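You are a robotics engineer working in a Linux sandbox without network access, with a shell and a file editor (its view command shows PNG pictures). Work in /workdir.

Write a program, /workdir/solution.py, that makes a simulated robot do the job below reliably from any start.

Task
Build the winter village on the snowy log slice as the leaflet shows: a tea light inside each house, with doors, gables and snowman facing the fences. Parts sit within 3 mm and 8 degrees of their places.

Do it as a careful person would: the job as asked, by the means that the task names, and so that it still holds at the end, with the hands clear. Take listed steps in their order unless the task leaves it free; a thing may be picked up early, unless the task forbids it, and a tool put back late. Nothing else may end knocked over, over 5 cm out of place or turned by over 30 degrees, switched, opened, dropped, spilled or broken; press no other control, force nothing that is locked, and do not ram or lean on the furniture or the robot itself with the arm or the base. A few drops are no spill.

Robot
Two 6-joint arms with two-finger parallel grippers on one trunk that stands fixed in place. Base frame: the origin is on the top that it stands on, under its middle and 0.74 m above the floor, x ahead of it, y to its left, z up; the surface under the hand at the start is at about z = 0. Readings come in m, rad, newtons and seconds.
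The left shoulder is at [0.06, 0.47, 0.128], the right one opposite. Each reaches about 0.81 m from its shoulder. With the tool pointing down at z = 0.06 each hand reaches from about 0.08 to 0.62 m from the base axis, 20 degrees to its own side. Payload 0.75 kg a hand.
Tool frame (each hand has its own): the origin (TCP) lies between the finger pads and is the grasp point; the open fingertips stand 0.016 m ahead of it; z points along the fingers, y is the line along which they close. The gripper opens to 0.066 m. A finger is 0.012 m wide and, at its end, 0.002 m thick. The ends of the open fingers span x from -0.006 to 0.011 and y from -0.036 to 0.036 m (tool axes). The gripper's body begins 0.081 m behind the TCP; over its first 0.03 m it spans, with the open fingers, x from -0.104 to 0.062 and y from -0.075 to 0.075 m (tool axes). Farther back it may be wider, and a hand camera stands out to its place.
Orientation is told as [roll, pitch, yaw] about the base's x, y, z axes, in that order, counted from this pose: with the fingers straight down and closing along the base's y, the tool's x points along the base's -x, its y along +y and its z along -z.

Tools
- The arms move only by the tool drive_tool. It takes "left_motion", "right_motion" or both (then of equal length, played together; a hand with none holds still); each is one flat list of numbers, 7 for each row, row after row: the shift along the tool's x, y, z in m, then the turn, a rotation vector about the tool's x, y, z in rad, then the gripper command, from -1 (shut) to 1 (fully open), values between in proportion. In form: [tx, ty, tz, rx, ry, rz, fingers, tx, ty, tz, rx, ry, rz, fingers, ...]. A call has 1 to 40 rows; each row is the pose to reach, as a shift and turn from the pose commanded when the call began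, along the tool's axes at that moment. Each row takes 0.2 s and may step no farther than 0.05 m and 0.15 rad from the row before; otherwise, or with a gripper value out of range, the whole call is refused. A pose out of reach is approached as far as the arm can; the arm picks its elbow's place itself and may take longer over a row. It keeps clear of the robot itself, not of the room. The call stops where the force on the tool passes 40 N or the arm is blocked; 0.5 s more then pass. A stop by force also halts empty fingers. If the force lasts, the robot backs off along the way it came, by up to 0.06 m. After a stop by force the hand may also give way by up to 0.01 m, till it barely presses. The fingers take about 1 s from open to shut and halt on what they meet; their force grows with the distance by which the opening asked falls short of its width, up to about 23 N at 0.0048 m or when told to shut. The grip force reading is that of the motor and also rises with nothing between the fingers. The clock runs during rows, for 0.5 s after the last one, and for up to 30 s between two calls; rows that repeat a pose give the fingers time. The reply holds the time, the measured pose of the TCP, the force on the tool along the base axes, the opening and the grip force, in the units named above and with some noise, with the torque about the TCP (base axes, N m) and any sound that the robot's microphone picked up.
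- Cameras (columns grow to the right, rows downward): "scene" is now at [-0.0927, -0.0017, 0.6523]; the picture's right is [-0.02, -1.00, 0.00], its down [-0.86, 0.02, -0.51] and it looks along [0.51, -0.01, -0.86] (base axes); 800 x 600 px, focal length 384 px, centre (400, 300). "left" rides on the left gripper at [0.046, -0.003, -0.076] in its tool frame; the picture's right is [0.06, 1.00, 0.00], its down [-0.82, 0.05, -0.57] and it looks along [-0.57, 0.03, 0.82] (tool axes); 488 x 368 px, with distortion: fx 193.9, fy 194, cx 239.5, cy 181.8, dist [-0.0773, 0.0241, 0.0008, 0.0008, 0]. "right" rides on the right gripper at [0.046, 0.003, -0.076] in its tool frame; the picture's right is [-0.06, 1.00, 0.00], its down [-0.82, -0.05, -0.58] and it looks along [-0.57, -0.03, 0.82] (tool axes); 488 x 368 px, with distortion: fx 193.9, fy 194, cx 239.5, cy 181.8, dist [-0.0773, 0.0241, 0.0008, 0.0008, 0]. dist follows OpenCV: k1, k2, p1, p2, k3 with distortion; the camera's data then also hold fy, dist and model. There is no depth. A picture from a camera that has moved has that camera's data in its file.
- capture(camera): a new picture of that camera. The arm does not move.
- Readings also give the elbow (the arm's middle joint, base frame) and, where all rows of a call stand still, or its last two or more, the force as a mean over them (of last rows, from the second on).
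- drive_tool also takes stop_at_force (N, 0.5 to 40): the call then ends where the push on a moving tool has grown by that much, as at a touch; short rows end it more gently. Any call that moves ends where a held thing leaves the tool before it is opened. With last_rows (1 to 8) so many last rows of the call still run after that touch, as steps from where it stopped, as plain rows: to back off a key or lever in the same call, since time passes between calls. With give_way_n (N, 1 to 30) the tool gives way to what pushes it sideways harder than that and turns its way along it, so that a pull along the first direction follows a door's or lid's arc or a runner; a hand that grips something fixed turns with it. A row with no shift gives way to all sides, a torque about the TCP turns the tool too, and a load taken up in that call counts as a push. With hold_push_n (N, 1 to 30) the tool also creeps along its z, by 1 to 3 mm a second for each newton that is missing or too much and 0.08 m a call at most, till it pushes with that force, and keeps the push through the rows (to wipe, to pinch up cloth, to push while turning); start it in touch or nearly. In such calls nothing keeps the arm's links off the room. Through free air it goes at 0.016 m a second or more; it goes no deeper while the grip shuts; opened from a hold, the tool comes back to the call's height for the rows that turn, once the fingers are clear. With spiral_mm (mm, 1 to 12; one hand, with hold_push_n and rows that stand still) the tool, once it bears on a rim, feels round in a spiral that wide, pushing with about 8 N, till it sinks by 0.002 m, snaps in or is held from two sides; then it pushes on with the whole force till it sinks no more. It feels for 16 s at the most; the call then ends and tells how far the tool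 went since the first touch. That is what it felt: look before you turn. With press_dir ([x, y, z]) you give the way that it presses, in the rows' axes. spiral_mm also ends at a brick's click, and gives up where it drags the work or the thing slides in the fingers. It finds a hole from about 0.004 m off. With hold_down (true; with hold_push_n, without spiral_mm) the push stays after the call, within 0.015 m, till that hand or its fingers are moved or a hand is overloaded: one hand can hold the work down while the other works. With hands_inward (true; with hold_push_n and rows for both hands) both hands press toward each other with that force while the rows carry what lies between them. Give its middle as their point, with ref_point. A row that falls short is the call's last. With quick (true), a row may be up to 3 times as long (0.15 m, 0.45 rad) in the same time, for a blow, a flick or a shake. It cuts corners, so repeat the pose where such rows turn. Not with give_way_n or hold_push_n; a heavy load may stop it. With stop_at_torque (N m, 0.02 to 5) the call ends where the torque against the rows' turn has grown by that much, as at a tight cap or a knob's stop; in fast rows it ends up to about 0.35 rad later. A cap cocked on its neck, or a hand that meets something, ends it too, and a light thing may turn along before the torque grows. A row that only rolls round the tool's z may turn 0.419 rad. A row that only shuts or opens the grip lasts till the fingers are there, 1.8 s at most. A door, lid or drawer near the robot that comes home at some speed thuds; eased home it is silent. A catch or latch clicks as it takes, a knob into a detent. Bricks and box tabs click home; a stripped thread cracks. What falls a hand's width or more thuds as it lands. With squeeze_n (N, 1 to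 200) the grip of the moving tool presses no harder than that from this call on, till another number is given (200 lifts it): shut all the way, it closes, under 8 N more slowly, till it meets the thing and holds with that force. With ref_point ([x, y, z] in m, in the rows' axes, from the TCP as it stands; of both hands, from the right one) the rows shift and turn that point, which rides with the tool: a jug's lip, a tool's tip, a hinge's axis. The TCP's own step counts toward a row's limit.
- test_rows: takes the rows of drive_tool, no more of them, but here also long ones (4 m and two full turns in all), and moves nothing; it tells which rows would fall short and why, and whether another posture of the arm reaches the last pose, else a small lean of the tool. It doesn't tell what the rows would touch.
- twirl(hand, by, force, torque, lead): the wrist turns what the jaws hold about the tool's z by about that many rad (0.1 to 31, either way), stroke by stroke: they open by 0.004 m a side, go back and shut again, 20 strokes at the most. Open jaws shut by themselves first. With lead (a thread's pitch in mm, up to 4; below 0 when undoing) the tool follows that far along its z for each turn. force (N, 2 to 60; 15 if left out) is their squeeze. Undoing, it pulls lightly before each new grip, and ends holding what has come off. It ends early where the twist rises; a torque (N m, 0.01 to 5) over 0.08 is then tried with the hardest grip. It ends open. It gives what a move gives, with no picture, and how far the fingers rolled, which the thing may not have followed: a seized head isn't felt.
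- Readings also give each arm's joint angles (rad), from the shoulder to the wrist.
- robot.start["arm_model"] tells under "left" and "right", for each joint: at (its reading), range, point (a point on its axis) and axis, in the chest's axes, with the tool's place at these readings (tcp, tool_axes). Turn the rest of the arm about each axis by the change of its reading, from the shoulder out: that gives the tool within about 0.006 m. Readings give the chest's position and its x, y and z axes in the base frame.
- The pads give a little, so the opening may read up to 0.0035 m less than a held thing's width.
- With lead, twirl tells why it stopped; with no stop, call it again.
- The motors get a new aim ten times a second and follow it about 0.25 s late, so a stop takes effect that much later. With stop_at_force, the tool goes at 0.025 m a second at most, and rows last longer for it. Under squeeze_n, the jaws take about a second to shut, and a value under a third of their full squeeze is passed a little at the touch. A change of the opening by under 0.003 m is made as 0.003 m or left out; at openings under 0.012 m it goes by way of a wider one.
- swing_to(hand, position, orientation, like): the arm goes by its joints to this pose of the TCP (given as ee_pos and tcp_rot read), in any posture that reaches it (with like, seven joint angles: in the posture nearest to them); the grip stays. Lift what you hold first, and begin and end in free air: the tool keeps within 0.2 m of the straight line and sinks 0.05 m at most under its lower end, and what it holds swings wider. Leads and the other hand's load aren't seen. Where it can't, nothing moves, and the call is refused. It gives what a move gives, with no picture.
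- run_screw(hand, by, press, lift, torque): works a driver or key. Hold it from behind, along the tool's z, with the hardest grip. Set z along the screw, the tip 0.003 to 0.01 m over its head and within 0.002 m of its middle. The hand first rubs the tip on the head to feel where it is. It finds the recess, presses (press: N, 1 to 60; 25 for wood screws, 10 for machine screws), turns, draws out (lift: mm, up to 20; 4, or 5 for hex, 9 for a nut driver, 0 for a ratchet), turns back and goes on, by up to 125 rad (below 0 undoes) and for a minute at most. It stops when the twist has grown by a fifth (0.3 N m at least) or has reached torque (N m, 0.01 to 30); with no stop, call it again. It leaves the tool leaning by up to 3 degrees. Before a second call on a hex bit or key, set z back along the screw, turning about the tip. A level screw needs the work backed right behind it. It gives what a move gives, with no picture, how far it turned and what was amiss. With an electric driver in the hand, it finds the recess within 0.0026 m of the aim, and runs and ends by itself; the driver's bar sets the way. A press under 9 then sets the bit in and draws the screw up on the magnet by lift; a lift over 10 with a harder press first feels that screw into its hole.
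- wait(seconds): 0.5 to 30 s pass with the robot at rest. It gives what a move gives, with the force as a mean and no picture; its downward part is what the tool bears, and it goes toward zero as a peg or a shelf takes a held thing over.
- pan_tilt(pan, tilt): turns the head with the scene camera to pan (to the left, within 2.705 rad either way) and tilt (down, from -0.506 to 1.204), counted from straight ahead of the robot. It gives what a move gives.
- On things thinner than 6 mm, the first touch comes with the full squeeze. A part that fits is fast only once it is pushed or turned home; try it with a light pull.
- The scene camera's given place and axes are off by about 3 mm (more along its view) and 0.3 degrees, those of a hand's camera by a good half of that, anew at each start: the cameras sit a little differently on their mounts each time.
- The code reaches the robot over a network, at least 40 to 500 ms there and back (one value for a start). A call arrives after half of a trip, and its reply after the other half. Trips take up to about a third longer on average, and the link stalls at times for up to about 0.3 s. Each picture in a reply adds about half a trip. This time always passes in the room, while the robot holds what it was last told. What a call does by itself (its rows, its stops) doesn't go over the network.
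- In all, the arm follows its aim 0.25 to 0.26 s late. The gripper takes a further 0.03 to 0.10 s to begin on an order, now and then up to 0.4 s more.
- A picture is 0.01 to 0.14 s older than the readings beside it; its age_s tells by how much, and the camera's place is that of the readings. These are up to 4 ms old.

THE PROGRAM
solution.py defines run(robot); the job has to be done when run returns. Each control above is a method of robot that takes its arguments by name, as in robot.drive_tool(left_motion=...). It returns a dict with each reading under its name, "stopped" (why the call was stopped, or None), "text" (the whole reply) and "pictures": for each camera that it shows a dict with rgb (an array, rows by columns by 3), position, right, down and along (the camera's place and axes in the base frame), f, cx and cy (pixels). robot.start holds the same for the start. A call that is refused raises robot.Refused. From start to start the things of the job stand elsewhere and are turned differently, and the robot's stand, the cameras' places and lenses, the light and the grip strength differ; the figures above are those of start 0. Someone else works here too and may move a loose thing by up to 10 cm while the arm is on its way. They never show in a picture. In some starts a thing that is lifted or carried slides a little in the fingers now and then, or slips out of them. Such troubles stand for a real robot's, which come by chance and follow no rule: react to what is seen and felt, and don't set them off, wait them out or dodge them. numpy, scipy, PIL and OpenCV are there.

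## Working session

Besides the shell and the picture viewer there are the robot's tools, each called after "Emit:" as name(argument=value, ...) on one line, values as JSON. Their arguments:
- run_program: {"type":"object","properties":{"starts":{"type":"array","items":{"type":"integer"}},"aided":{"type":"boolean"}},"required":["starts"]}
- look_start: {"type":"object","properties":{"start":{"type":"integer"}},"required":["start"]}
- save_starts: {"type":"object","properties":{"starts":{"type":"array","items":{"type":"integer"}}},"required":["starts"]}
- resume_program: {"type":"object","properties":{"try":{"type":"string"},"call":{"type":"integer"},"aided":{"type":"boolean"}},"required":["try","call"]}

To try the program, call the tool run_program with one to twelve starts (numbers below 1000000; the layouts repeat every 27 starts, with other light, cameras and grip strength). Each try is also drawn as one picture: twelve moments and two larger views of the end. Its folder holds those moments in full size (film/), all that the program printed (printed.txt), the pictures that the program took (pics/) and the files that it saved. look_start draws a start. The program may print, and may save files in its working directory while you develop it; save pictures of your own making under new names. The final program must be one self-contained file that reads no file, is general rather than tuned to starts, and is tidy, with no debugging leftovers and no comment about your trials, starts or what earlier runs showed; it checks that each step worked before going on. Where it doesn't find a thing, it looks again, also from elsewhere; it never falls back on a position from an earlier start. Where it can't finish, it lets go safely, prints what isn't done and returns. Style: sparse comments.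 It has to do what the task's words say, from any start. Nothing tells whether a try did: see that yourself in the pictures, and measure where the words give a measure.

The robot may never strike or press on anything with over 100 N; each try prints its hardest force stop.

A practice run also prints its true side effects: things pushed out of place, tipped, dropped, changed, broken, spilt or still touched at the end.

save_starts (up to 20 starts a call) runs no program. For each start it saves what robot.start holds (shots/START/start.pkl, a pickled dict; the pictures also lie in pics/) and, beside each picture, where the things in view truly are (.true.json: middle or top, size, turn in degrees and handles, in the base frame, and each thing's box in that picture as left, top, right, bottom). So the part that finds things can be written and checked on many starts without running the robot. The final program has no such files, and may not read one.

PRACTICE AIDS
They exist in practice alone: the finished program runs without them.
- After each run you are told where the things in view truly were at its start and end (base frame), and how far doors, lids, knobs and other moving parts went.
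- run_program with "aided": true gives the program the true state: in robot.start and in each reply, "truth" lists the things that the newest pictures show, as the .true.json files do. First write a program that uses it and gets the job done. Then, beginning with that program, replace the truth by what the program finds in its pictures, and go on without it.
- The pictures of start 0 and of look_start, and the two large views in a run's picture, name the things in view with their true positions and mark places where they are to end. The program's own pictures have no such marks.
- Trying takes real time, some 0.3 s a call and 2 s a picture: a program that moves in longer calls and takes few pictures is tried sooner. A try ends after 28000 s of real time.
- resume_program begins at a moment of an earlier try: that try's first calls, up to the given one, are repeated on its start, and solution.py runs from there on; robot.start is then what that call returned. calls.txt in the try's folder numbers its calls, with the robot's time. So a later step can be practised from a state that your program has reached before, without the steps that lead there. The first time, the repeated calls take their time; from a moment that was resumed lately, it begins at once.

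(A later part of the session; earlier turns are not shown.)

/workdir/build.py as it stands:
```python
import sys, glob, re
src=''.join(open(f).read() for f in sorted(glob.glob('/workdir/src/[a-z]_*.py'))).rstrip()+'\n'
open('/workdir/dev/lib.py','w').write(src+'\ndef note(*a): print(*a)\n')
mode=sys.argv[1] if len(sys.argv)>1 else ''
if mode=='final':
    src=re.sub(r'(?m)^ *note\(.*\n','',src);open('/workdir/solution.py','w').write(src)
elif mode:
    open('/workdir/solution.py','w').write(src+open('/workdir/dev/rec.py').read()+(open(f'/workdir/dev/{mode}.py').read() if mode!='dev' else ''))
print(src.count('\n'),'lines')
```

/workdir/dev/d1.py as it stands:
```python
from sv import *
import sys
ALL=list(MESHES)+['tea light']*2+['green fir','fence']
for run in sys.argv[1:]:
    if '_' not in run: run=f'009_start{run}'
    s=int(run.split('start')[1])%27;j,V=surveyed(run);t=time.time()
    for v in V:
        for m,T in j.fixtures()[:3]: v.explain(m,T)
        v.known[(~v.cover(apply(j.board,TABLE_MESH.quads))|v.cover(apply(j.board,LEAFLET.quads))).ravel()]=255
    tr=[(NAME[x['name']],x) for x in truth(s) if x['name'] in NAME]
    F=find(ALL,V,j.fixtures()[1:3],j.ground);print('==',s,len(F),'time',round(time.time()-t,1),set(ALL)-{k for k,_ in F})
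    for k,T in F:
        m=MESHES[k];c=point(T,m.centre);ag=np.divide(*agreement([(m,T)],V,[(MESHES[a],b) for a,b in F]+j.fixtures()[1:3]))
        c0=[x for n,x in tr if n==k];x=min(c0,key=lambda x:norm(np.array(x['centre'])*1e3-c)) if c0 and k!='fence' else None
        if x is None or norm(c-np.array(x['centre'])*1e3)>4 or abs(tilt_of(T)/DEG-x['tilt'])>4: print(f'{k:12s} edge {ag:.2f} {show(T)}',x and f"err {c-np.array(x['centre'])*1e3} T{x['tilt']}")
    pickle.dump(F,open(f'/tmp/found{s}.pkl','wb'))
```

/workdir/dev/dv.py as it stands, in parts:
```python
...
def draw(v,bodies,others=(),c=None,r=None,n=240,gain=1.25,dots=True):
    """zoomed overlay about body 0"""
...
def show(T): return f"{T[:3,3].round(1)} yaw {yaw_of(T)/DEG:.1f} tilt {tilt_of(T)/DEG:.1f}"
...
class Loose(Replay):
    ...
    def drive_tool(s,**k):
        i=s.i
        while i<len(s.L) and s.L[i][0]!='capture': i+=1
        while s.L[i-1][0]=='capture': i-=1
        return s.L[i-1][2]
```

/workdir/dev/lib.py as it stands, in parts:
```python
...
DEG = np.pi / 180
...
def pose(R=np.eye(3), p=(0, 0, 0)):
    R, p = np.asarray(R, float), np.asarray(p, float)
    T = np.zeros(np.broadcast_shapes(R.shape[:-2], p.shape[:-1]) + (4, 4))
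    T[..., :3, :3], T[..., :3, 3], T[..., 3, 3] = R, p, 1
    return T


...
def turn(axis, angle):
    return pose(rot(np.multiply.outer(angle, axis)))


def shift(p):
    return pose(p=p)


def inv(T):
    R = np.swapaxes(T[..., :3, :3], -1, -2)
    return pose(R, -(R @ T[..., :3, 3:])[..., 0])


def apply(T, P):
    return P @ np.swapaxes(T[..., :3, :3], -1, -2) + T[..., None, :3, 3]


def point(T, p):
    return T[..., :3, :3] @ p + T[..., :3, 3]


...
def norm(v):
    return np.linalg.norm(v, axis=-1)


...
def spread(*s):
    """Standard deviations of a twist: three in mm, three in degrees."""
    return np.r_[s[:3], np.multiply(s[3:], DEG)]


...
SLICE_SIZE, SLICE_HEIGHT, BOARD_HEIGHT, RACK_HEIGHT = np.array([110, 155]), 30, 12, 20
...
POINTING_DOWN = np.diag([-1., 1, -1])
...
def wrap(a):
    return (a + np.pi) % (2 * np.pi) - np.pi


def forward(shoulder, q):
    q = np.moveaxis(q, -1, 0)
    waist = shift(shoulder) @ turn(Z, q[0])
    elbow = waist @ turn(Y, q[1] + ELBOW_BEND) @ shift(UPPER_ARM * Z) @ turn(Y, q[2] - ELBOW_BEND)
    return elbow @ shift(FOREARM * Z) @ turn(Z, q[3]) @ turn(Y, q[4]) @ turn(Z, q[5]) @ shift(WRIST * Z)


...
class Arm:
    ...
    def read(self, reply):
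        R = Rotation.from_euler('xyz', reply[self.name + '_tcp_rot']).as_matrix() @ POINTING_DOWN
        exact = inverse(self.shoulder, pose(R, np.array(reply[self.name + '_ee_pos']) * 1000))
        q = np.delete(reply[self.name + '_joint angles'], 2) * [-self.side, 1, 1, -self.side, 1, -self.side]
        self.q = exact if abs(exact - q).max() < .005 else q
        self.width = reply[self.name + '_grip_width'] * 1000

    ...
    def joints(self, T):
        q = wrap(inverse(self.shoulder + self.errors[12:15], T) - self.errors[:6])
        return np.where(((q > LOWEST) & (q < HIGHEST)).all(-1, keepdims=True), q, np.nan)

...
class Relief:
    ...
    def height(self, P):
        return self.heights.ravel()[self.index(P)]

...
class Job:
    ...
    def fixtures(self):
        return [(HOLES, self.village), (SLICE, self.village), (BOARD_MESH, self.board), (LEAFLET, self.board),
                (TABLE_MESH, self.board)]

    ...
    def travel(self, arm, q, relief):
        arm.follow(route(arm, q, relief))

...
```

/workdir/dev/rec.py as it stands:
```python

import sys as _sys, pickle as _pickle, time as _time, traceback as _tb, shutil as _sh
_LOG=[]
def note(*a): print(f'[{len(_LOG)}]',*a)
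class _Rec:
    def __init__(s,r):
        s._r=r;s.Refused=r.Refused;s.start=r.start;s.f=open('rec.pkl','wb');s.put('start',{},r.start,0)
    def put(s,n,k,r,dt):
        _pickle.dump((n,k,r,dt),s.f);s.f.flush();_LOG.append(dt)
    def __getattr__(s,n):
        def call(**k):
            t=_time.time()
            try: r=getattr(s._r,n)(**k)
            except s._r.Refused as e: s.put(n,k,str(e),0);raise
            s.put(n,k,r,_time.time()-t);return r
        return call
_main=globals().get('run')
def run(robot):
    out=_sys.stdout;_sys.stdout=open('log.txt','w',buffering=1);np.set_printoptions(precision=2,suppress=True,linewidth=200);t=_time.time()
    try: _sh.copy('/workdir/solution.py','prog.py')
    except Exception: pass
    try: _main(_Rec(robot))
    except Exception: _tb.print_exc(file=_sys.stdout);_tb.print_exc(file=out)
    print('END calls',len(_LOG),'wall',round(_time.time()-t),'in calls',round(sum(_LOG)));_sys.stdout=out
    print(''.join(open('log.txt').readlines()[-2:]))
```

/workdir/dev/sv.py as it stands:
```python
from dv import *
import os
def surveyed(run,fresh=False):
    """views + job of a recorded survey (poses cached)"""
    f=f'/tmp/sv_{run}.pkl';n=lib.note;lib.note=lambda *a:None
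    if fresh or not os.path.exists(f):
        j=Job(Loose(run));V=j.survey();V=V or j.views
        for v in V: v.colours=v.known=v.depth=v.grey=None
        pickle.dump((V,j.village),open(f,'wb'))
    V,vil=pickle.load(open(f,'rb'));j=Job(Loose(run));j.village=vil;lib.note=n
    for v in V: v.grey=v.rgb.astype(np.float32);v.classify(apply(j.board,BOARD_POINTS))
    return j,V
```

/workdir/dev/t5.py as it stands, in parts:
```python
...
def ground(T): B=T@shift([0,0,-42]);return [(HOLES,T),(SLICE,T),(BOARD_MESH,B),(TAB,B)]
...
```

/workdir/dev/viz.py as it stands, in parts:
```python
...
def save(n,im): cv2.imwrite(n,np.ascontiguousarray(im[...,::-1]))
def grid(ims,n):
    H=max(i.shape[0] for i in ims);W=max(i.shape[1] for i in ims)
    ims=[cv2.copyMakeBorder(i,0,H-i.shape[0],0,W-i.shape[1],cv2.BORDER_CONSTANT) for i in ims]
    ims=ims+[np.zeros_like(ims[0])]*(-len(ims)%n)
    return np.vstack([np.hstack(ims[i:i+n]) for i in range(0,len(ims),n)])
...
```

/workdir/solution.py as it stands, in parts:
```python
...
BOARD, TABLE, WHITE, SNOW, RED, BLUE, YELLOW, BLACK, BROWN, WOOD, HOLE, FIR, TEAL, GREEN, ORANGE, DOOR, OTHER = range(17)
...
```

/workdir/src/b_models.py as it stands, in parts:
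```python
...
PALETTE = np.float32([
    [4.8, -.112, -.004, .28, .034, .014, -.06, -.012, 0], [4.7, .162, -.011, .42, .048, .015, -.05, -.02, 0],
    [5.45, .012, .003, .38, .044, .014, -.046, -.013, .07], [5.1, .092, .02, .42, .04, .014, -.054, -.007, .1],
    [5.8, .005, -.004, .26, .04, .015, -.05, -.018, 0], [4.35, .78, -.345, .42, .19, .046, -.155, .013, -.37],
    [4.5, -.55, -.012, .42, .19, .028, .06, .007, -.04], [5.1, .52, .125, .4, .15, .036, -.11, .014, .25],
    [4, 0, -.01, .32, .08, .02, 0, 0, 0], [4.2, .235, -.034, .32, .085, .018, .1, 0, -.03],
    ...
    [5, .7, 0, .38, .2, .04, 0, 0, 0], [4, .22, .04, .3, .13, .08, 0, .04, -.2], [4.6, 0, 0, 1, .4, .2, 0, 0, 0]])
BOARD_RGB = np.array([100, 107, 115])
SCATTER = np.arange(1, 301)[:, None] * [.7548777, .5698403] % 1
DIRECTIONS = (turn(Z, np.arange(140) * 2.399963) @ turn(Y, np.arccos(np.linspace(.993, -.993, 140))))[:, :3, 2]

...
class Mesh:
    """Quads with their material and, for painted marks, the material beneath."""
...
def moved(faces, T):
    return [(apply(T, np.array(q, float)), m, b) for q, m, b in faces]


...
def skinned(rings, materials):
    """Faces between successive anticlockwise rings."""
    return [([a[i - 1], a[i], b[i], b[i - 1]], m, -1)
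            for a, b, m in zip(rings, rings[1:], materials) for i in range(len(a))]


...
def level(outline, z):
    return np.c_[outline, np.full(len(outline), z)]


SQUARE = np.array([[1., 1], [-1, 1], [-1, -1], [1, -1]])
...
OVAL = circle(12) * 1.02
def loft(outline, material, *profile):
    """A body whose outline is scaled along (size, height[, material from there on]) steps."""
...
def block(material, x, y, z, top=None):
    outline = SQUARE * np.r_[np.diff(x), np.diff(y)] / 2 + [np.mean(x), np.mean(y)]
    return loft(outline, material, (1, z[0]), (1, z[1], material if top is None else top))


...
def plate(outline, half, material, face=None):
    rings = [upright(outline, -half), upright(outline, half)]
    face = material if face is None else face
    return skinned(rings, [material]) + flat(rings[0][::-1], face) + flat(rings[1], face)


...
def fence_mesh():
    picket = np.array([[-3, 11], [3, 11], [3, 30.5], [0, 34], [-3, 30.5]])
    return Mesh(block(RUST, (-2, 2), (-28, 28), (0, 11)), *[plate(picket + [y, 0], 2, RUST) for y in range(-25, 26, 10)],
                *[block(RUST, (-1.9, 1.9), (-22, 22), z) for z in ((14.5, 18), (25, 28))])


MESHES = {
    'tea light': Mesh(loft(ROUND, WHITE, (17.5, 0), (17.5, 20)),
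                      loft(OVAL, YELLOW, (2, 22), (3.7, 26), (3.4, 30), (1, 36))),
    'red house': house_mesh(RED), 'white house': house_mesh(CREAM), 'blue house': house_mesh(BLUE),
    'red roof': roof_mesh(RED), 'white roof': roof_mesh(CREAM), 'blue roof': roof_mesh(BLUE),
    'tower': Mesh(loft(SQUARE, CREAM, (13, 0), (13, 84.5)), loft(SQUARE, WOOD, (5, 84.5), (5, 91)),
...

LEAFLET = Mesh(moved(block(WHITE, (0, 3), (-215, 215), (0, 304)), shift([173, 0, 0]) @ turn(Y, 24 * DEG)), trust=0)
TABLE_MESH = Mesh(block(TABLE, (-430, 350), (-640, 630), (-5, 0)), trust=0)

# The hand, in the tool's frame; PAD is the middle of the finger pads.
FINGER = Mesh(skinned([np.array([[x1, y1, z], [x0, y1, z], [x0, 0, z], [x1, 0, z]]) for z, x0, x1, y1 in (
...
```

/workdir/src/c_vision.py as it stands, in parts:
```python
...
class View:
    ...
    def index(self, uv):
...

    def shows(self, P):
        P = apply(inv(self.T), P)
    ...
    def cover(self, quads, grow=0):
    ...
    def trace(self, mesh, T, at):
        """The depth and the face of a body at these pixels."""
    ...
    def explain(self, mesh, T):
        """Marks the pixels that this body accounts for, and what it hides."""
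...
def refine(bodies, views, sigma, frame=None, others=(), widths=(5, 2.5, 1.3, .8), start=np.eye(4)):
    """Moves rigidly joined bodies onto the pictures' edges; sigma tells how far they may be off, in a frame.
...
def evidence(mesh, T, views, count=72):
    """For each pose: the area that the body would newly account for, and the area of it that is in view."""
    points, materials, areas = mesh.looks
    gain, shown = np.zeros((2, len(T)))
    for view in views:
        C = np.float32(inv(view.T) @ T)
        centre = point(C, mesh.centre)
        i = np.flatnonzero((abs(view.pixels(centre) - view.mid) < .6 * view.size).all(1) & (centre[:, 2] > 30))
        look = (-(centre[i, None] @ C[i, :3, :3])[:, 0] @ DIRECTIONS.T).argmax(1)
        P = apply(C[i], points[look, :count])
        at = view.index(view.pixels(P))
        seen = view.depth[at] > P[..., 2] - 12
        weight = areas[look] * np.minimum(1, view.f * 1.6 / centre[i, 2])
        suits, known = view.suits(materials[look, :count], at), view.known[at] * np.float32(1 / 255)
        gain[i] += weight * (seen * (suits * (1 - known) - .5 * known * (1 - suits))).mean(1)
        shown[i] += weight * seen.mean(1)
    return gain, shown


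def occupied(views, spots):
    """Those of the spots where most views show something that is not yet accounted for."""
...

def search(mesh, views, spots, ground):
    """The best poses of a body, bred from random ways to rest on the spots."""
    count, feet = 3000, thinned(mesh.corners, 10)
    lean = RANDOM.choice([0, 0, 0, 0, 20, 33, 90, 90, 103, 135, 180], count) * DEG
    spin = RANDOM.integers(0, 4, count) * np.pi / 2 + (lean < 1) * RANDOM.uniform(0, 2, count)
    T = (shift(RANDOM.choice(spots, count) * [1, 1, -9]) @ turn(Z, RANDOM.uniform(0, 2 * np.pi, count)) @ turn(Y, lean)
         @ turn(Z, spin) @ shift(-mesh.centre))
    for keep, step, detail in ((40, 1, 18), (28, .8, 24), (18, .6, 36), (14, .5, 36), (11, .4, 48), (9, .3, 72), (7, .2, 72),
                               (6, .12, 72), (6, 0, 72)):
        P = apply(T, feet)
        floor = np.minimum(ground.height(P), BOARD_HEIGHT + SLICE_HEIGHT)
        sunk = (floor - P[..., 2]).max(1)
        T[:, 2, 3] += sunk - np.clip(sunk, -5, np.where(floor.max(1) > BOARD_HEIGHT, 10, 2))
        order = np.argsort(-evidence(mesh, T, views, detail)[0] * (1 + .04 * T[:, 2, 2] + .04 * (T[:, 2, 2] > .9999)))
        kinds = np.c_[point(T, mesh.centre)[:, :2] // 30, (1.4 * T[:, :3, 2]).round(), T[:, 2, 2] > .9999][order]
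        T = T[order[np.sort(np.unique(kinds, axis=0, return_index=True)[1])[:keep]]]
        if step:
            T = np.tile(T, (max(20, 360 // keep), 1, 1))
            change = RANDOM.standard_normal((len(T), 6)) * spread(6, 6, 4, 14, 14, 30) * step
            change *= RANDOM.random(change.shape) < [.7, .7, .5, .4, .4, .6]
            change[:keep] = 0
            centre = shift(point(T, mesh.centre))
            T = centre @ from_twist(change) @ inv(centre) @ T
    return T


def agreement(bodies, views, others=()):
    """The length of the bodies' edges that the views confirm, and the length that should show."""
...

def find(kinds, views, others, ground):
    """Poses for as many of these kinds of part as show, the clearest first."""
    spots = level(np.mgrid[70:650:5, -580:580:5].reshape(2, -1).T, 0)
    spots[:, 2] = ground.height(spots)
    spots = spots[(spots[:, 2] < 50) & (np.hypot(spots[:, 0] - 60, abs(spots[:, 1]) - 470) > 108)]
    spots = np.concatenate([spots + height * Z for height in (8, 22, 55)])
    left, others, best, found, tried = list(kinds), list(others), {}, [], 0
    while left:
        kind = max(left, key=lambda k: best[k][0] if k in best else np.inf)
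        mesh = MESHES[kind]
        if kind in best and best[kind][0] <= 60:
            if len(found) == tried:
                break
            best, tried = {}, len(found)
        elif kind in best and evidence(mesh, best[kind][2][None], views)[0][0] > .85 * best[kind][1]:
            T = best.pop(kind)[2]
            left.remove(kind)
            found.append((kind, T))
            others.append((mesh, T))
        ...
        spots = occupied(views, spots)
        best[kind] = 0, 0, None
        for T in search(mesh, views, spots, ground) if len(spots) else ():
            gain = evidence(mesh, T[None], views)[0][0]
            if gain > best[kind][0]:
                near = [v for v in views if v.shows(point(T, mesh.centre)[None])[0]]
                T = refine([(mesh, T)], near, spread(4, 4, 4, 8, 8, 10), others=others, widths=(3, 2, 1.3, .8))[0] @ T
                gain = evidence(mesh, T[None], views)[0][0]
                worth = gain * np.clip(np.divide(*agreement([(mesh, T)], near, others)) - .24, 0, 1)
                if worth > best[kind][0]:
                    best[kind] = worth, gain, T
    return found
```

View /tmp/a.png

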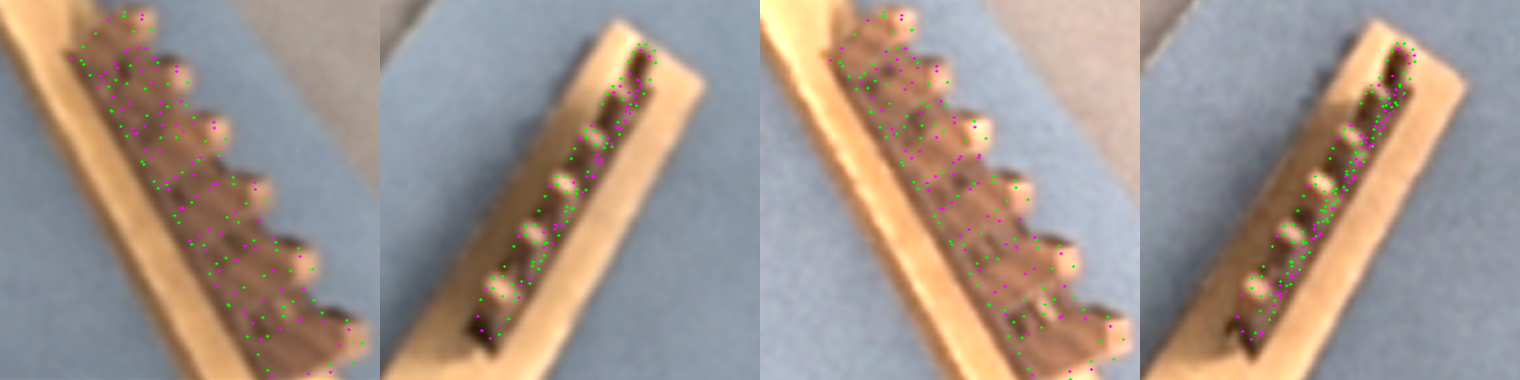

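```bash
cd /workdir && python - <<'E'
p='src/b_models.py';s=open(p).read()
s=s.replace('''    picket = np.array([[-3, 11], [3, 11], [3, 30.5], [0, 34], [-3, 30.5]])
    return Mesh(block(RUST, (-2, 2), (-28, 28), (0, 11)), *[plate(picket + [y, 0], 2, RUST) for y in range(-25, 26, 10)],
''','''    picket = loft(SQUARE, RUST, ((2, 3), 11), ((2, 3), 30.5), ((2, .1), 34))
    picket = [(q, WOOD if np.cross(q[2] - q[0], q[3] - q[1])[2] > 1 else m, b) for q, m, b in picket]
    return Mesh(block(RUST, (-2, 2), (-28, 28), (0, 11)), *[moved(picket, shift(y * Y)) for y in range(-25, 26, 10)],
''').replace("[([a[i - 1], a[i], b[i], b[i - 1]], m, -1)","[(np.array([a[i - 1], a[i], b[i], b[i - 1]]), m, -1)")
open(p,'w').write(s)
E
python build.py; cd dev; cat > d5.py <<'E'
from sv import *
j,V=surveyed('009_start13');F=pickle.load(open('/tmp/found13.pkl','rb'))
for v in V:
    for m,T in j.fixtures()[:3]+[(MESHES[k],T) for k,T in F]: v.explain(m,T)
    v.known[(~v.cover(apply(j.board,TABLE_MESH.quads))|v.cover(apply(j.board,LEAFLET.quads))).ravel()]=255
m=MESHES['lamp'];T=shift([320.5,-204.5,12]);print([evidence(m,T[None],[v])[0].round()[0] for v in V],evidence(m,T[None],V))
spots = level(np.mgrid[70:650:5, -580:580:5].reshape(2, -1).T, 0);spots[:, 2] = j.ground.height(spots)
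spots = spots[(spots[:, 2] < 50) & (np.hypot(spots[:, 0] - 60, abs(spots[:, 1]) - 470) > 108)]
spots = occupied(V,np.concatenate([spots + height * Z for height in (8, 22, 55)]));print(len(spots),(norm(spots[:,:2]-T[:2,3])<10).sum())
for T in search(m,V,spots,j.ground): print(show(T),evidence(m,T[None],V))
im=np.zeros((300,600,3),np.uint8)
for p in spots: im[int((680-p[0])/2),int(300-p[1]/2)]=255
save('/tmp/a.png',cv2.dilate(im,np.ones((2,2))))
E
python d5.py
```

```text
948 lines
[np.float64(5.0), np.float64(-47.0), np.float64(-26.0), np.float64(0.0), np.float64(0.0), np.float64(0.0), np.float64(42.0), np.float64(0.0), np.float64(0.0), np.float64(0.0), np.float64(0.0), np.float64(23.0), np.float64(0.0), np.float64(43.0), np.float64(33.0), np.float64(-27.0), np.float64(76.0)] (array([122.07]), array([3760.88]))
957 11
[118.6 388.7  80. ] yaw 151.9 tilt 125.7 (array([767.13]), array([2209.86]))
[114.4 387.5  84.5] yaw 134.9 tilt 130.0 (array([768.08]), array([2182.88]))
[117.7 387.3  75. ] yaw 145.1 tilt 119.2 (array([762.44]), array([2054.06]))
[111.7 387.3  75.5] yaw 168.2 tilt 115.0 (array([745.54]), array([2215.17]))
[ 92.4 383.5  93.8] yaw 59.6 tilt 145.2 (array([749.34]), array([2179.76]))
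[121.  385.4  71.3] yaw 143.3 tilt 112.9 (array([721.61]), array([2114.05]))
```

```bash
cd /workdir && python - <<'E'
p='src/b_models.py';s=open(p).read()
s=s.replace("BOARD_RGB = np.array([100, 107, 115])\n","BOARD_RGB = np.array([100, 107, 115])\nTELLING = np.float32([{YELLOW: 2.5, BLACK: .5}.get(material, 1) for material in range(len(PALETTE))])\n")
s=s.replace('''# The hand, in''','''ARM_BASES = Mesh(*[moved(loft(OVAL, OTHER, (104, 0), (104, 22), (80, 23), (80, 95), (60, 100), (60, 200)), shift([60, y, 0]))
                   for y in (-470, 470)], loft(OVAL, OTHER, (48, 0), (48, 20), (26, 25), (26, 300)))

# The hand, in''').replace("trust=0)\n\nARM_BASES","trust=0)\nARM_BASES")
open(p,'w').write(s)
p='src/c_vision.py';s=open(p).read()
s=s.replace('''        suits, known = view.suits(materials[look, :count], at), view.known[at] * np.float32(1 / 255)
        gain[i] += weight * (seen * (suits''','''        material = materials[look, :count]
        suits, known = view.suits(material, at), view.known[at] * np.float32(1 / 255)
        gain[i] += weight * (seen * TELLING[material] * (suits''')
s=s.replace('''        kinds = np.c_[point(T, mesh.centre)[:, :2] // 30, (1.4 * T[:, :3, 2]).round(), T[:, 2, 2] > .9999][order]
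        T = T[order[np.sort(np.unique(kinds, axis=0, return_index=True)[1])[:keep]]]
''','''        T = varied(T[order], mesh, keep)
''')
s=s.replace('''def search(''','''def varied(T, mesh, count):
    """The first of these poses that differ from one another, three at most for one place."""
    centres, upright, open_, kept = point(T, mesh.centre), T[:, 2, 2] > .9999, np.ones(len(T), bool), []
    crowd = np.zeros(len(T))
    while len(kept) < count and open_.any():
        i = open_.argmax()
        near = norm(centres - centres[i]) < 24
        crowd += near
        open_ &= (crowd < 3 + count // 12) & ~(near & (T[:, :3, 2] @ T[i, :3, 2] > .75) & (upright == upright[i]))
        kept.append(i)
    return T[kept]


def search(''').replace("three at most for one place","only a few for one place")
s=s.replace("count, feet = 3000,","count, feet = 5000,").replace("((40, 1, 18), (28, .8, 24), (18, .6, 36), (14, .5, 36), (11, .4, 48), (9, .3, 72), (7, .2, 72),\n                               (6, .12, 72), (6, 0, 72))","((48, 1, 18), (36, .9, 24), (24, .7, 36), (18, .6, 36), (12, .5, 48), (11, .4, 72),\n                               (9, .25, 72), (8, .15, 72), (8, 0, 72))")
s=s.replace("near, others)) - .24, 0, 1)","near, others)) - .26, 0, .3)").replace("best[kind][0] <= 60","best[kind][0] <= 25")
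open(p,'w').write(s)
E
python build.py; cd dev; sed -i 's/|v.cover(apply(j.board,LEAFLET.quads))/|v.cover(apply(j.board,LEAFLET.quads))|v.cover(ARM_BASES.quads)/' d1.py d5.py; export OMP_NUM_THREADS=1 OPENBLAS_NUM_THREADS=1;(python d1.py 0 7 13 > /tmp/o1 & python d1.py 17 23 8 > /tmp/o2; wait); cat /tmp/o1 /tmp/o2 | cut -c1-125
```

```text
964 lines
== 0 18 time 16.9 set()
red roof     edge 0.73 [ 371.3 -247.2   14.4] yaw 0.1 tilt 0.7 err [-97.53 172.62   8.17] T29
green fir    edge 0.59 [311.  204.1  16.8] yaw -148.8 tilt 1.3 err [ 0.29 -0.29  4.29] T0
white roof   edge 0.59 [ 472.6 -412.2   11.8] yaw -17.9 tilt 28.6 err [  98.33 -174.06   -2.86] T0
fence        edge 0.41 [ 213.9 -255.7   10.1] yaw 1.1 tilt 9.3 None
fence        edge 0.47 [ 210.9 -345.9   31.7] yaw 168.1 tilt 174.8 None
lamp         edge 0.50 [ 320.9 -203.9   10.8] yaw -35.3 tilt 1.8 None
snowman      edge 0.50 [ 134.4 -162.4    0.3] yaw 153.4 tilt 0.4 None
== 7 18 time 13.9 set()
fence        edge 0.41 [ 214.  -256.1   11.2] yaw -179.5 tilt 8.8 None
fence        edge 0.45 [ 210.4 -346.2   32.4] yaw 155.9 tilt 172.3 None
lamp         edge 0.48 [ 321.2 -203.7   10.6] yaw 64.0 tilt 2.1 None
snowman      edge 0.48 [ 133.5 -128.9   19.3] yaw -85.2 tilt 101.2 None
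tea light    edge 0.62 [180.7   2.9  13.1] yaw -129.4 tilt 6.8 err [-1.19 -0.1   0.96] T0
== 13 18 time 15.1 set()
fence        edge 0.43 [ 209.3 -255.3   35.1] yaw -92.4 tilt 165.8 None
lamp         edge 0.50 [ 320.9 -203.8   10.8] yaw -95.7 tilt 2.0 None
fence        edge 0.40 [ 212.3 -345.6    9.8] yaw 0.8 tilt 4.7 None
snowman      edge 0.50 [ 119.4 -150.6   -0.1] yaw -89.9 tilt 0.3 None
== 17 18 time 15.7 set()
fence        edge 0.42 [ 214.  -254.7   11.9] yaw -179.5 tilt 8.7 None
lamp         edge 0.48 [ 321.7 -203.2   10.5] yaw 158.5 tilt 2.5 None
fence        edge 0.37 [ 211.5 -339.9   38.6] yaw 169.7 tilt 150.3 None
snowman      edge 0.54 [ 173.2 -145.7   12.6] yaw -163.5 tilt 0.7 None
== 23 18 time 12.9 set()
fence        edge 0.44 [ 209.3 -255.5   36.5] yaw -67.7 tilt 169.1 None
lamp         edge 0.48 [ 320.6 -204.    10.8] yaw -17.4 tilt 1.5 None
fence        edge 0.37 [ 213.5 -346.5    9.8] yaw -179.6 tilt 7.9 None
snowman      edge 0.48 [ 92.5 -24.8  18.8] yaw 166.8 tilt 99.9 None
== 8 18 time 14.8 set()
fence        edge 0.45 [ 209.  -255.    34.7] yaw -75.4 tilt 166.9 None
lamp         edge 0.47 [ 321.7 -203.4   10.4] yaw 172.0 tilt 2.2 None
fence        edge 0.39 [ 213.3 -346.3    9.9] yaw 0.3 tilt 7.0 None
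snowman      edge 0.52 [ 148.5 -119.6   18.6] yaw 7.6 tilt 99.7 None
```

```bash
cd /workdir && python - <<'E'
p='src/c_vision.py';s=open(p).read()
a=s.index("def find(")
s=s[:a]+'''def likeness(mesh, T, views):
    """How well the pictures' colours suit the body, in log units."""
    total = 0
    for view in views:
        at = np.flatnonzero(view.cover(apply(T, mesh.solid), 1))
        depth, face = view.trace(mesh, T, at)
        seen = depth < view.depth[at] + 6
        suits = view.suits(mesh.material[face[seen]], at[seen])
        total += np.log(.1 + suits).sum() + .8 * seen.sum()
    return total


def fitted(mesh, T, views, others, ground):
    """The pose that the edges give, upright where that suits nearly as well, and the share of edges confirmed."""
    views = [v for v in views if v.shows(point(T, mesh.centre)[None])[0]]
    T = refine([(mesh, T)], views, spread(4, 4, 4, 8, 8, 10), others=others, widths=(3, 2, 1.3, .8))[0] @ T
    share = np.divide(*agreement([(mesh, T)], views, others))
    centre = point(T, mesh.centre)
    floor = ground.height(centre)
    floor = BOARD_HEIGHT if floor == RACK_HEIGHT else floor
    if abs(T[2, 2]) > .96 and abs(centre[2] - mesh.centre[2] - floor) < 9:
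        up = shift([*centre[:2], floor]) @ turn(Z, np.arctan2(T[1, 0], T[0, 0])) @ shift(mesh.centre * [-1, -1, 0])
        up = refine([(mesh, up)], views, spread(3, 3, .05, .02, .02, 8), others=others, widths=(2, 1.3, .8))[0] @ up
        up_share = np.divide(*agreement([(mesh, up)], views, others)) + .08
        if up_share > share:
            return up, up_share
    return T, share


def find(kinds, views, others, ground):
    """Poses for as many of these kinds of part as show, the clearest first."""
    spots = level(np.mgrid[70:650:5, -580:580:5].reshape(2, -1).T, 0)
    spots[:, 2] = ground.height(spots)
    spots = spots[(spots[:, 2] < 50) & (np.hypot(spots[:, 0] - 60, abs(spots[:, 1]) - 470) > 108)]
    spots = np.concatenate([spots + height * Z for height in (8, 22, 55)])
    left, others, best, found, tried = list(kinds), list(others), {}, [], 0
    while left:
        kind = max(left, key=lambda k: best[k][0] if k in best else np.inf)
        mesh = MESHES[kind]
        if kind in best and best[kind][0] <= 25:
            if len(found) == tried:
                break
            best, tried = {}, len(found)
        elif kind in best and evidence(mesh, best[kind][2][None], views)[0] > .85 * best[kind][1]:
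            T = best.pop(kind)[2]
            kind = max((k for k in left if k.split()[-1] == kind.split()[-1] == 'roof' or k == kind),
                       key=lambda k: likeness(MESHES[k], T, views))
            left.remove(kind)
            found.append((kind, T))
            others.append((MESHES[kind], T))
            for view in views:
                view.explain(MESHES[kind], T)
            continue
        spots = occupied(views, spots)
        best[kind] = 0, 0, None
        for T in search(mesh, views, spots, ground) if len(spots) else ():
            if .36 * evidence(mesh, T[None], views)[0] > best[kind][0]:
                T, share = fitted(mesh, T, views, others, ground)
                gain = evidence(mesh, T[None], views)[0]
                best[kind] = max(best[kind], (gain * np.clip(share - .28, 0, .4), gain, T), key=lambda b: b[0])
    return found


'''
s=s.replace('''    """For each pose: the area that the body would newly account for, and the area of it that is in view."""''','''    """For each pose, the area of the pictures that the body would newly account for."""''')
s=s.replace("gain, shown = np.zeros((2, len(T)))","gain = np.zeros(len(T))").replace("        shown[i] += weight * seen.mean(1)\n    return gain, shown","    return gain").replace("evidence(mesh, T, views, detail)[0] *","evidence(mesh, T, views, detail) *")
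open(p,'w').write(s)
E
python build.py; cd dev; cat >> d1.py <<'E'
    for k,T in F:
        if 'house' in k:
            x=[x for n,x in tr if n==k][0];C=[T@turn(Z,a*np.pi/2) for a in range(4)];l=np.array([likeness(MESHES[k],c,V) for c in C]);b=C[l.argmax()]
            print('  ',k,(l-l.max()).round(),'facing err',round(wrap(np.arctan2(-b[1,0],-b[0,0])-(x['yaw']-90)*DEG)/DEG),x['tilt'])
        if k=='snowman':
            C=[T@turn(Z,a*15*DEG) for a in range(24)];l=np.array([likeness(MESHES[k],c,V) for c in C]);print((l-l.max()).round());T=C[l.argmax()]
            save(f'/tmp/sn{s}.png',np.hstack([draw(v,[(MESHES[k],T)],n=190) for v in V if v.shows(point(T,[0,0,42])[None])[0]][:8]))
E
export OMP_NUM_THREADS=1 OPENBLAS_NUM_THREADS=1;(python d1.py 0 7 13 > /tmp/o1 & python d1.py 17 23 8 > /tmp/o2; wait); cat /tmp/o1 /tmp/o2 | grep -v "^lamp\|^snowman" | cut -c1-160; python -c "
from viz import *
save('/tmp/a.png',grid([cv2.imread(f'/tmp/sn{s}.png')[...,::-1] for s in (0,7,13,17,23,8)],1))"
```

```text
990 lines
== 0 18 time 12.0 set()
fence        edge 0.39 [ 212.2 -255.3   12. ] yaw 2.1 tilt 0.0 None
fence        edge 0.41 [ 210.2 -345.8   12. ] yaw 0.4 tilt 0.0 None
   blue house [-1044. -1330.  -818.     0.] facing err 0 0
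   red house [-1481. -1643.     0. -2679.] facing err 1 33
   white house [ -567. -1079.  -782.     0.] facing err 0 0
[-26. -27. -16. -34. -32. -27. -34. -23. -12. -24. -19. -18. -17. -11.  -1.  -8.   0.  -1. -11.  -5.  -1. -12. -14. -16.]
== 7 18 time 11.1 set()
fence        edge 0.43 [ 210.1 -346.    12. ] yaw -179.7 tilt 0.0 None
fence        edge 0.39 [ 211.6 -256.    12. ] yaw -1.2 tilt 0.0 None
   blue house [-1068. -1317.     0. -1363.] facing err 0 0
   red house [-1740.     0.  -787.  -773.] facing err -1 0
   white house [  -26.     0.  -567. -1505.] facing err 1 0
[ -63.  -57.  -71.  -79.  -79.  -51.    0.  -62. -107. -112. -103. -109.  -96.  -73.  -61.  -51.  -42.  -41.  -38.  -39.  -38.  -36.  -47.  -51.]
== 13 18 time 9.9 set()
fence        edge 0.41 [ 210.3 -346.1   12. ] yaw -179.6 tilt 0.0 None
fence        edge 0.39 [ 211.8 -255.5   12. ] yaw -179.3 tilt 0.0 None
   white house [-1170. -1497.  -693.     0.] facing err 0 0
   blue house [    0.     0. -1314. -1178.] facing err -3 19
   red house [ -708. -1158.     0. -1494.] facing err 0 0
[-36. -43. -49. -46. -47. -42. -28. -46. -40. -38. -34. -27. -17. -25. -25. -22. -21. -16.  -9.   0.  -6. -23. -34. -26.]
== 17 18 time 10.6 set()
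fence        edge 0.45 [ 210.3 -346.    12. ] yaw -179.7 tilt 0.0 None
fence        edge 0.41 [ 211.9 -255.4   12. ] yaw 2.3 tilt 0.0 None
   white house [ -551. -2061.     0.  -567.] facing err 0 0
   red house [ -818.     0. -1297. -1507.] facing err 0 0
   blue house [    0. -1327.  -653.  -998.] facing err 0 0
[   0.  -27.  -86.  -90.  -83.  -62.  -56.  -55.  -46.  -46.  -30.  -17.  -15.  -30.  -43.  -44.  -51.  -59.  -71.  -79.  -85. -108. -112.  -87.]
== 23 18 time 9.1 set()
red roof     edge 0.57 [ 414.9 -414.    10. ] yaw 116.1 tilt 32.2 err [ 2.12 -3.56 -0.28] T32
fence        edge 0.40 [ 210.1 -345.8   12. ] yaw 0.2 tilt 0.0 None
fence        edge 0.37 [ 212.  -255.4   12. ] yaw 179.8 tilt 0.0 None
   red house [ -718. -1206. -1297.     0.] facing err 0 0
   blue house [-770. -936.    0. -915.] facing err 0 0
   white house [-1353.  -222.     0. -2204.] facing err -180 90
[-42. -45. -36. -35. -30. -29. -21. -18. -12.  -4.  -4.  -1.   0.  -6. -19. -16. -28. -42. -55. -76. -94. -72. -64. -35.]
== 8 18 time 8.1 set()
fence        edge 0.40 [ 211.9 -255.6   12. ] yaw 179.0 tilt 0.0 None
fence        edge 0.41 [ 210.6 -346.2   12. ] yaw 0.3 tilt 0.0 None
   blue house [ -946.  -809. -1139.     0.] facing err 0 0
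   red house [   -3. -1306. -1180.     0.] facing err -89 17
   white house [    0. -1820.  -454.  -277.] facing err 0 21
[ -42.  -37.  -46.  -41.  -46.  -66.  -83.  -72.  -39.    0.  -43. -115. -121. -111. -117. -102. -116. -107. -100.  -72.  -64.  -54.  -49.  -43.]
```

View /tmp/a.png

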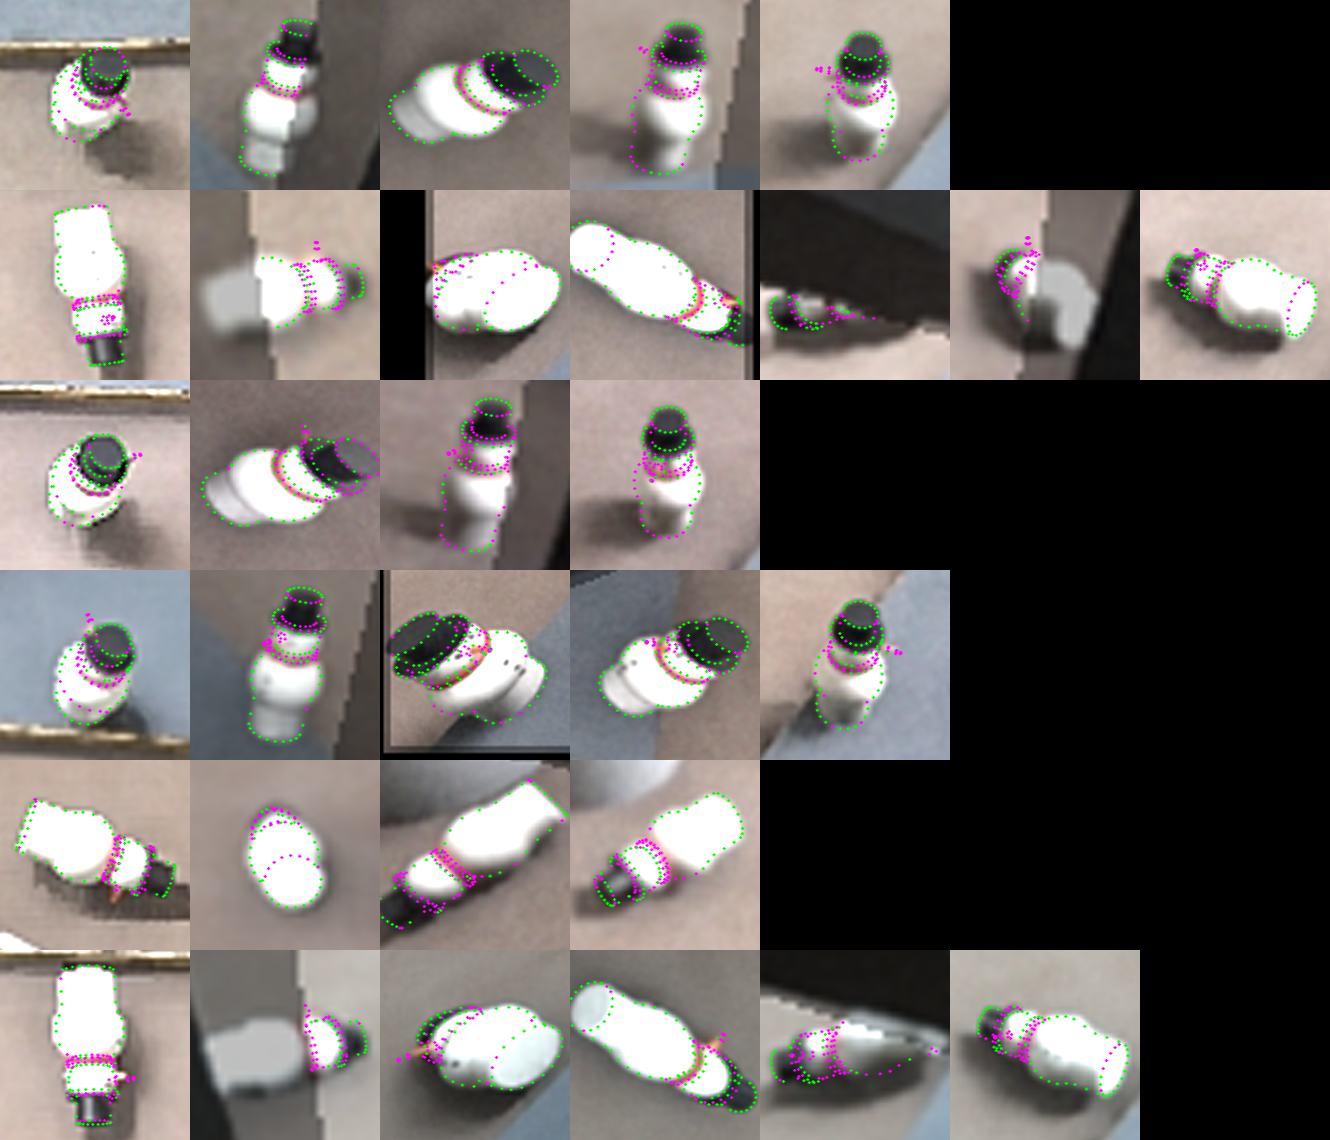

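```bash
cd /workdir/dev && python fr.py; cat > x2.py <<'E'
def _main(robot):
    j=Job(robot);L=[]
    def send(d,rest=0,n=1):
        kw={}
        for a in j.arms:
            part=np.r_[np.linspace(a.aim,a.aim+d,n+1)[1:],np.tile(a.aim+d,(rest,1))]
            st=inv(forward(a.shoulder,a.aim))@forward(a.shoulder,part);a.aim=part[-1]
            kw[a.name+'_motion']=np.c_[st[:,:3,3]/1000,Rotation.from_matrix(st[:,:3,:3]).as_rotvec(),np.ones(len(part))].ravel().tolist()
        r=robot.drive_tool(**kw)
        for a in j.arms: a.read(r)
        L.append([[a.aim.copy(),a.q.copy()] for a in j.arms])
    for a in j.arms: j.travel(a,a.joints(shift([330,130*a.side,150])@pose(POINTING_DOWN)),j.ground)
    u=np.array([1,3,2,1,1,1])*.001
    for sg,n in ((1,14),(-1,28),(1,28)):
        for _ in range(n): send(sg*u)
    for sg,n in ((-1,8),(1,8),(-1,8)):
        for _ in range(n): send(sg*u*3)
    for _ in range(12): send(u*-.3)
    for _ in range(3): send(0*u,rest=8)
    _pickle.dump(L,open('fr.pkl','wb'))
E
cd ..; python build.py x2
```

```text
0 fric [0.19 1.9 ] sag [] loadfric [] bias [ 0. -4. -2.  2. -1. -5.  0. -4. -3. -6. -3. -5.] rms 5.8 3.4
    per-arm fric [-0.5 -1.2  1.3  1.1  0.3 -2.3  0.2 -1.7  0.8 -2.2  0.1 -2.1]
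1 fric [-62.43   2.27] sag [ 19.68 -16.08   3.2 ] loadfric [11.74 74.34] bias [18. 11. 17. 17. 19. 13. 19.  9. 20. 10. 19.  9.] rms 5.3 5.8
    per-arm fric [ 2.1  3.1 -0.9  1.6  0.5 -1.5 -0.  -2.3 -1.9 -1.1  0.3 -1.8]
2 fric [40.54 -0.09] sag [-34.75  -0.86] loadfric [-33.38  -0.87] bias [32. 42. 35. 38. 33. 38. 33. 41. 35. 42. 33. 41.] rms 6.5 9.9
    per-arm fric [ 2.2  2.8 -1.3 -0.9 -1.4 -0.2 -0.8 -0.2 -3.5 -1.7 -0.3 -2.1]
3 fric [11.69 -1.34] sag [5.77 3.59] loadfric [-8.72 -8.64] bias [  3.   4.   4. -10.   3.  11.   6.   5.  10.   7.  11.   5.] rms 7.1 6.2
    per-arm fric [-2.  -1.1 -1.9 -1.6 -1.  -3.4  0.3 -1.5 -1.5 -0.4 -0.6 -1.4]
4 fric [0.32 1.18] sag [ 6.52 -0.11] loadfric [-1.45  3.79] bias [ 2. -4.  3.  1.  3. -1.  2. -1.  2. -2.  2.  0.] rms 4.5 6.5
    per-arm fric [-0.4  0.4  1.  -0.8 -0.7  0.1 -1.1  0.3 -0.3  1.2  0.7 -0.7]
5 fric [2.27 1.5 ] sag [34.74] loadfric [2.67] bias [  3.  -4.  -2.   2.  -0. -10.   1.  -5.  -1.  -6.  -2.  -4.] rms 7.1 4.8
    per-arm fric [-1.3 -0.4 -0.2  2.7  0.4 -0.9 -0.6 -0.4  1.2  0.3  1.9 -1.2]
990 lines
```

Emit:
run_program(starts=[1,2])

```text
start 1: the program ran to its end; ended at 100 s after 111 calls; force stops 0; side effects: none; picture: runs/010_start1/film.png
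truly, at the start (base frame, m): snowy log slice middle [0.329, 0.002, 0.027], turned -90.0 degrees; battery tea light middle [0.132, 0.323, 0.018], turned -25.0 degrees; red cottage middle [0.396, 0.389, 0.035], turned 77.0 degrees; red gabled roof middle [0.39, -0.364, 0.032], turned 159.0 degrees; battery tea light middle [0.115, 0.244, 0.018], turned -9.0 degrees; white chapel middle [0.392, 0.299, 0.035], turned 14.0 degrees; white gabled roof middle [0.419, -0.263, 0.032], turned -100.0 degrees; battery tea light middle [0.237, 0.293, 0.03], turned 27.0 degrees; blue cottage middle [0.272, 0.362, 0.035], turned 131.0 degrees; blue gabled roof middle [0.304, -0.392, 0.032], turned 174.0 degrees; clock tower middle [0.423, 0.197, 0.058], turned -90.0 degrees; tower spire middle [0.362, -0.192, 0.041], turned -165.0 degrees; green village fir middle [0.475, 0.385, 0.055], turned -138.0 degrees; green village fir middle [0.308, 0.207, 0.055], turned -90.0 degrees; teal village fir middle [0.28, -0.285, 0.043], turned 17.0 degrees; picket fence middle [0.209, -0.253, 0.029], turned -90.0 degrees
truly, at the end (base frame, m): snowy log slice middle [0.329, 0.002, 0.027], turned -90.0 degrees; battery tea light middle [0.132, 0.323, 0.018], turned -25.0 degrees; red cottage middle [0.396, 0.389, 0.035], turned 77.0 degrees; red gabled roof middle [0.39, -0.364, 0.032], turned 159.0 degrees; battery tea light middle [0.115, 0.244, 0.018], turned -9.0 degrees; white chapel middle [0.392, 0.299, 0.035], turned 14.0 degrees; white gabled roof middle [0.419, -0.263, 0.032], turned -100.0 degrees; battery tea light middle [0.237, 0.293, 0.03], turned 27.0 degrees; blue cottage middle [0.272, 0.362, 0.035], turned 131.0 degrees; blue gabled roof middle [0.304, -0.392, 0.032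], turned 174.0 degrees; clock tower middle [0.423, 0.197, 0.058], turned -90.0 degrees; tower spire middle [0.362, -0.192, 0.041], turned -165.0 degrees; green village fir middle [0.475, 0.385, 0.055], turned -138.0 degrees; green village fir middle [0.308, 0.207, 0.055], turned -90.0 degrees; teal village fir middle [0.28, -0.285, 0.043], turned 17.0 degrees; picket fence middle [0.209, -0.253, 0.029], turned -90.0 degrees
END calls 112 wall 81 in calls 80

start 2: the program ran to its end; ended at 101 s after 111 calls; force stops 0; side effects: none; picture: runs/010_start2/film.png
truly, at the start (base frame, m): snowy log slice middle [0.33, 0.0, 0.027], turned -90.0 degrees; battery tea light middle [0.169, 0.302, 0.03], turned -168.0 degrees; red cottage middle [0.449, 0.378, 0.035], turned 17.0 degrees; red gabled roof middle [0.467, -0.381, 0.032], turned -104.0 degrees; battery tea light middle [0.184, 0.049, 0.03], turned -108.0 degrees; white chapel middle [0.475, 0.261, 0.035], turned 127.0 degrees; white gabled roof middle [0.42, -0.265, 0.032], turned -100.0 degrees; battery tea light middle [0.188, -0.045, 0.03], turned 10.0 degrees; blue cottage middle [0.351, 0.347, 0.035], turned -30.0 degrees; blue gabled roof middle [0.307, -0.415, 0.028], turned 131.0 degrees; clock tower middle [0.425, 0.195, 0.058], turned -90.0 degrees; tower spire middle [0.43, -0.185, 0.041], turned -70.0 degrees; green village fir middle [0.291, 0.268, 0.055], turned -165.0 degrees; green village fir middle [0.269, 0.189, 0.055], turned 85.0 degrees; teal village fir middle [0.383, -0.336, 0.043], turned 5.0 degrees; picket fence middle [0.21, -0.255, 0.029], turned -90.0 degrees
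truly, at the end (base frame, m): snowy log slice middle [0.33, 0.0, 0.027], turned -90.0 degrees; battery tea light middle [0.169, 0.302, 0.03], turned -168.0 degrees; red cottage middle [0.449, 0.378, 0.035], turned 17.0 degrees; red gabled roof middle [0.467, -0.381, 0.032], turned -104.0 degrees; battery tea light middle [0.184, 0.049, 0.03], turned -108.0 degrees; white chapel middle [0.475, 0.261, 0.035], turned 127.0 degrees; white gabled roof middle [0.42, -0.265, 0.032], turned -100.0 degrees; battery tea light middle [0.188, -0.045, 0.03], turned 10.0 degrees; blue cottage middle [0.351, 0.347, 0.035], turned -30.0 degrees; blue gabled roof middle [0.307, -0.415, 0.028], turned 131.0 degrees; clock tower middle [0.425, 0.195, 0.058], turned -90.0 degrees; tower spire middle [0.43, -0.185, 0.041], turned -70.0 degrees; green village fir middle [0.291, 0.268, 0.055], turned -165.0 degrees; green village fir middle [0.269, 0.189, 0.055], turned 85.0 degrees; teal village fir middle [0.383, -0.336, 0.043], turned 5.0 degrees; picket fence middle [0.21, -0.255, 0.029], turned -90.0 degrees
END calls 112 wall 79 in calls 78
```

```bash
cd /workdir/dev && cat > f2.py <<'E'
from dv import *
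im=np.zeros((760,1560,3),np.uint8)
C=[(255,255,0),(0,255,255),(255,100,255),(100,255,100)]
for si,s in enumerate((1,2)):
  L=np.array(pickle.load(open(f'/workdir/runs/010_start{s}/fr.pkl','rb')))*1000
  for h in (0,1):
    a,q=L[:,h,0],L[:,h,1]
    for j in range(6):
        k=[11,2.6,4,11,11,11][j];o=np.array([260+j%3*520,190+j//3*380]);c=C[2*si+h]
        e=(q-a)[:,j];x=np.arange(len(a))*4.6-250;ke=[10,4,6,10,10,10][j]
        P=(o+np.c_[x,-(e-(20 if j==1 else 0))*ke]).astype(np.int32);cv2.polylines(im,[P],False,c,1)
        for i in (14,42,70,78,86,94,106): cv2.line(im,(int(o[0]+x[i]-2),o[1]-180),(int(o[0]+x[i]-2),o[1]+180),(70,70,70))
        for t in (-10,0,10): cv2.line(im,(o[0]-250,o[1]+t*ke),(o[0]+250,o[1]+t*ke),(70,70,70))
save('/tmp/a.png',im)
E
python f2.py
```

```text
(no output)
```

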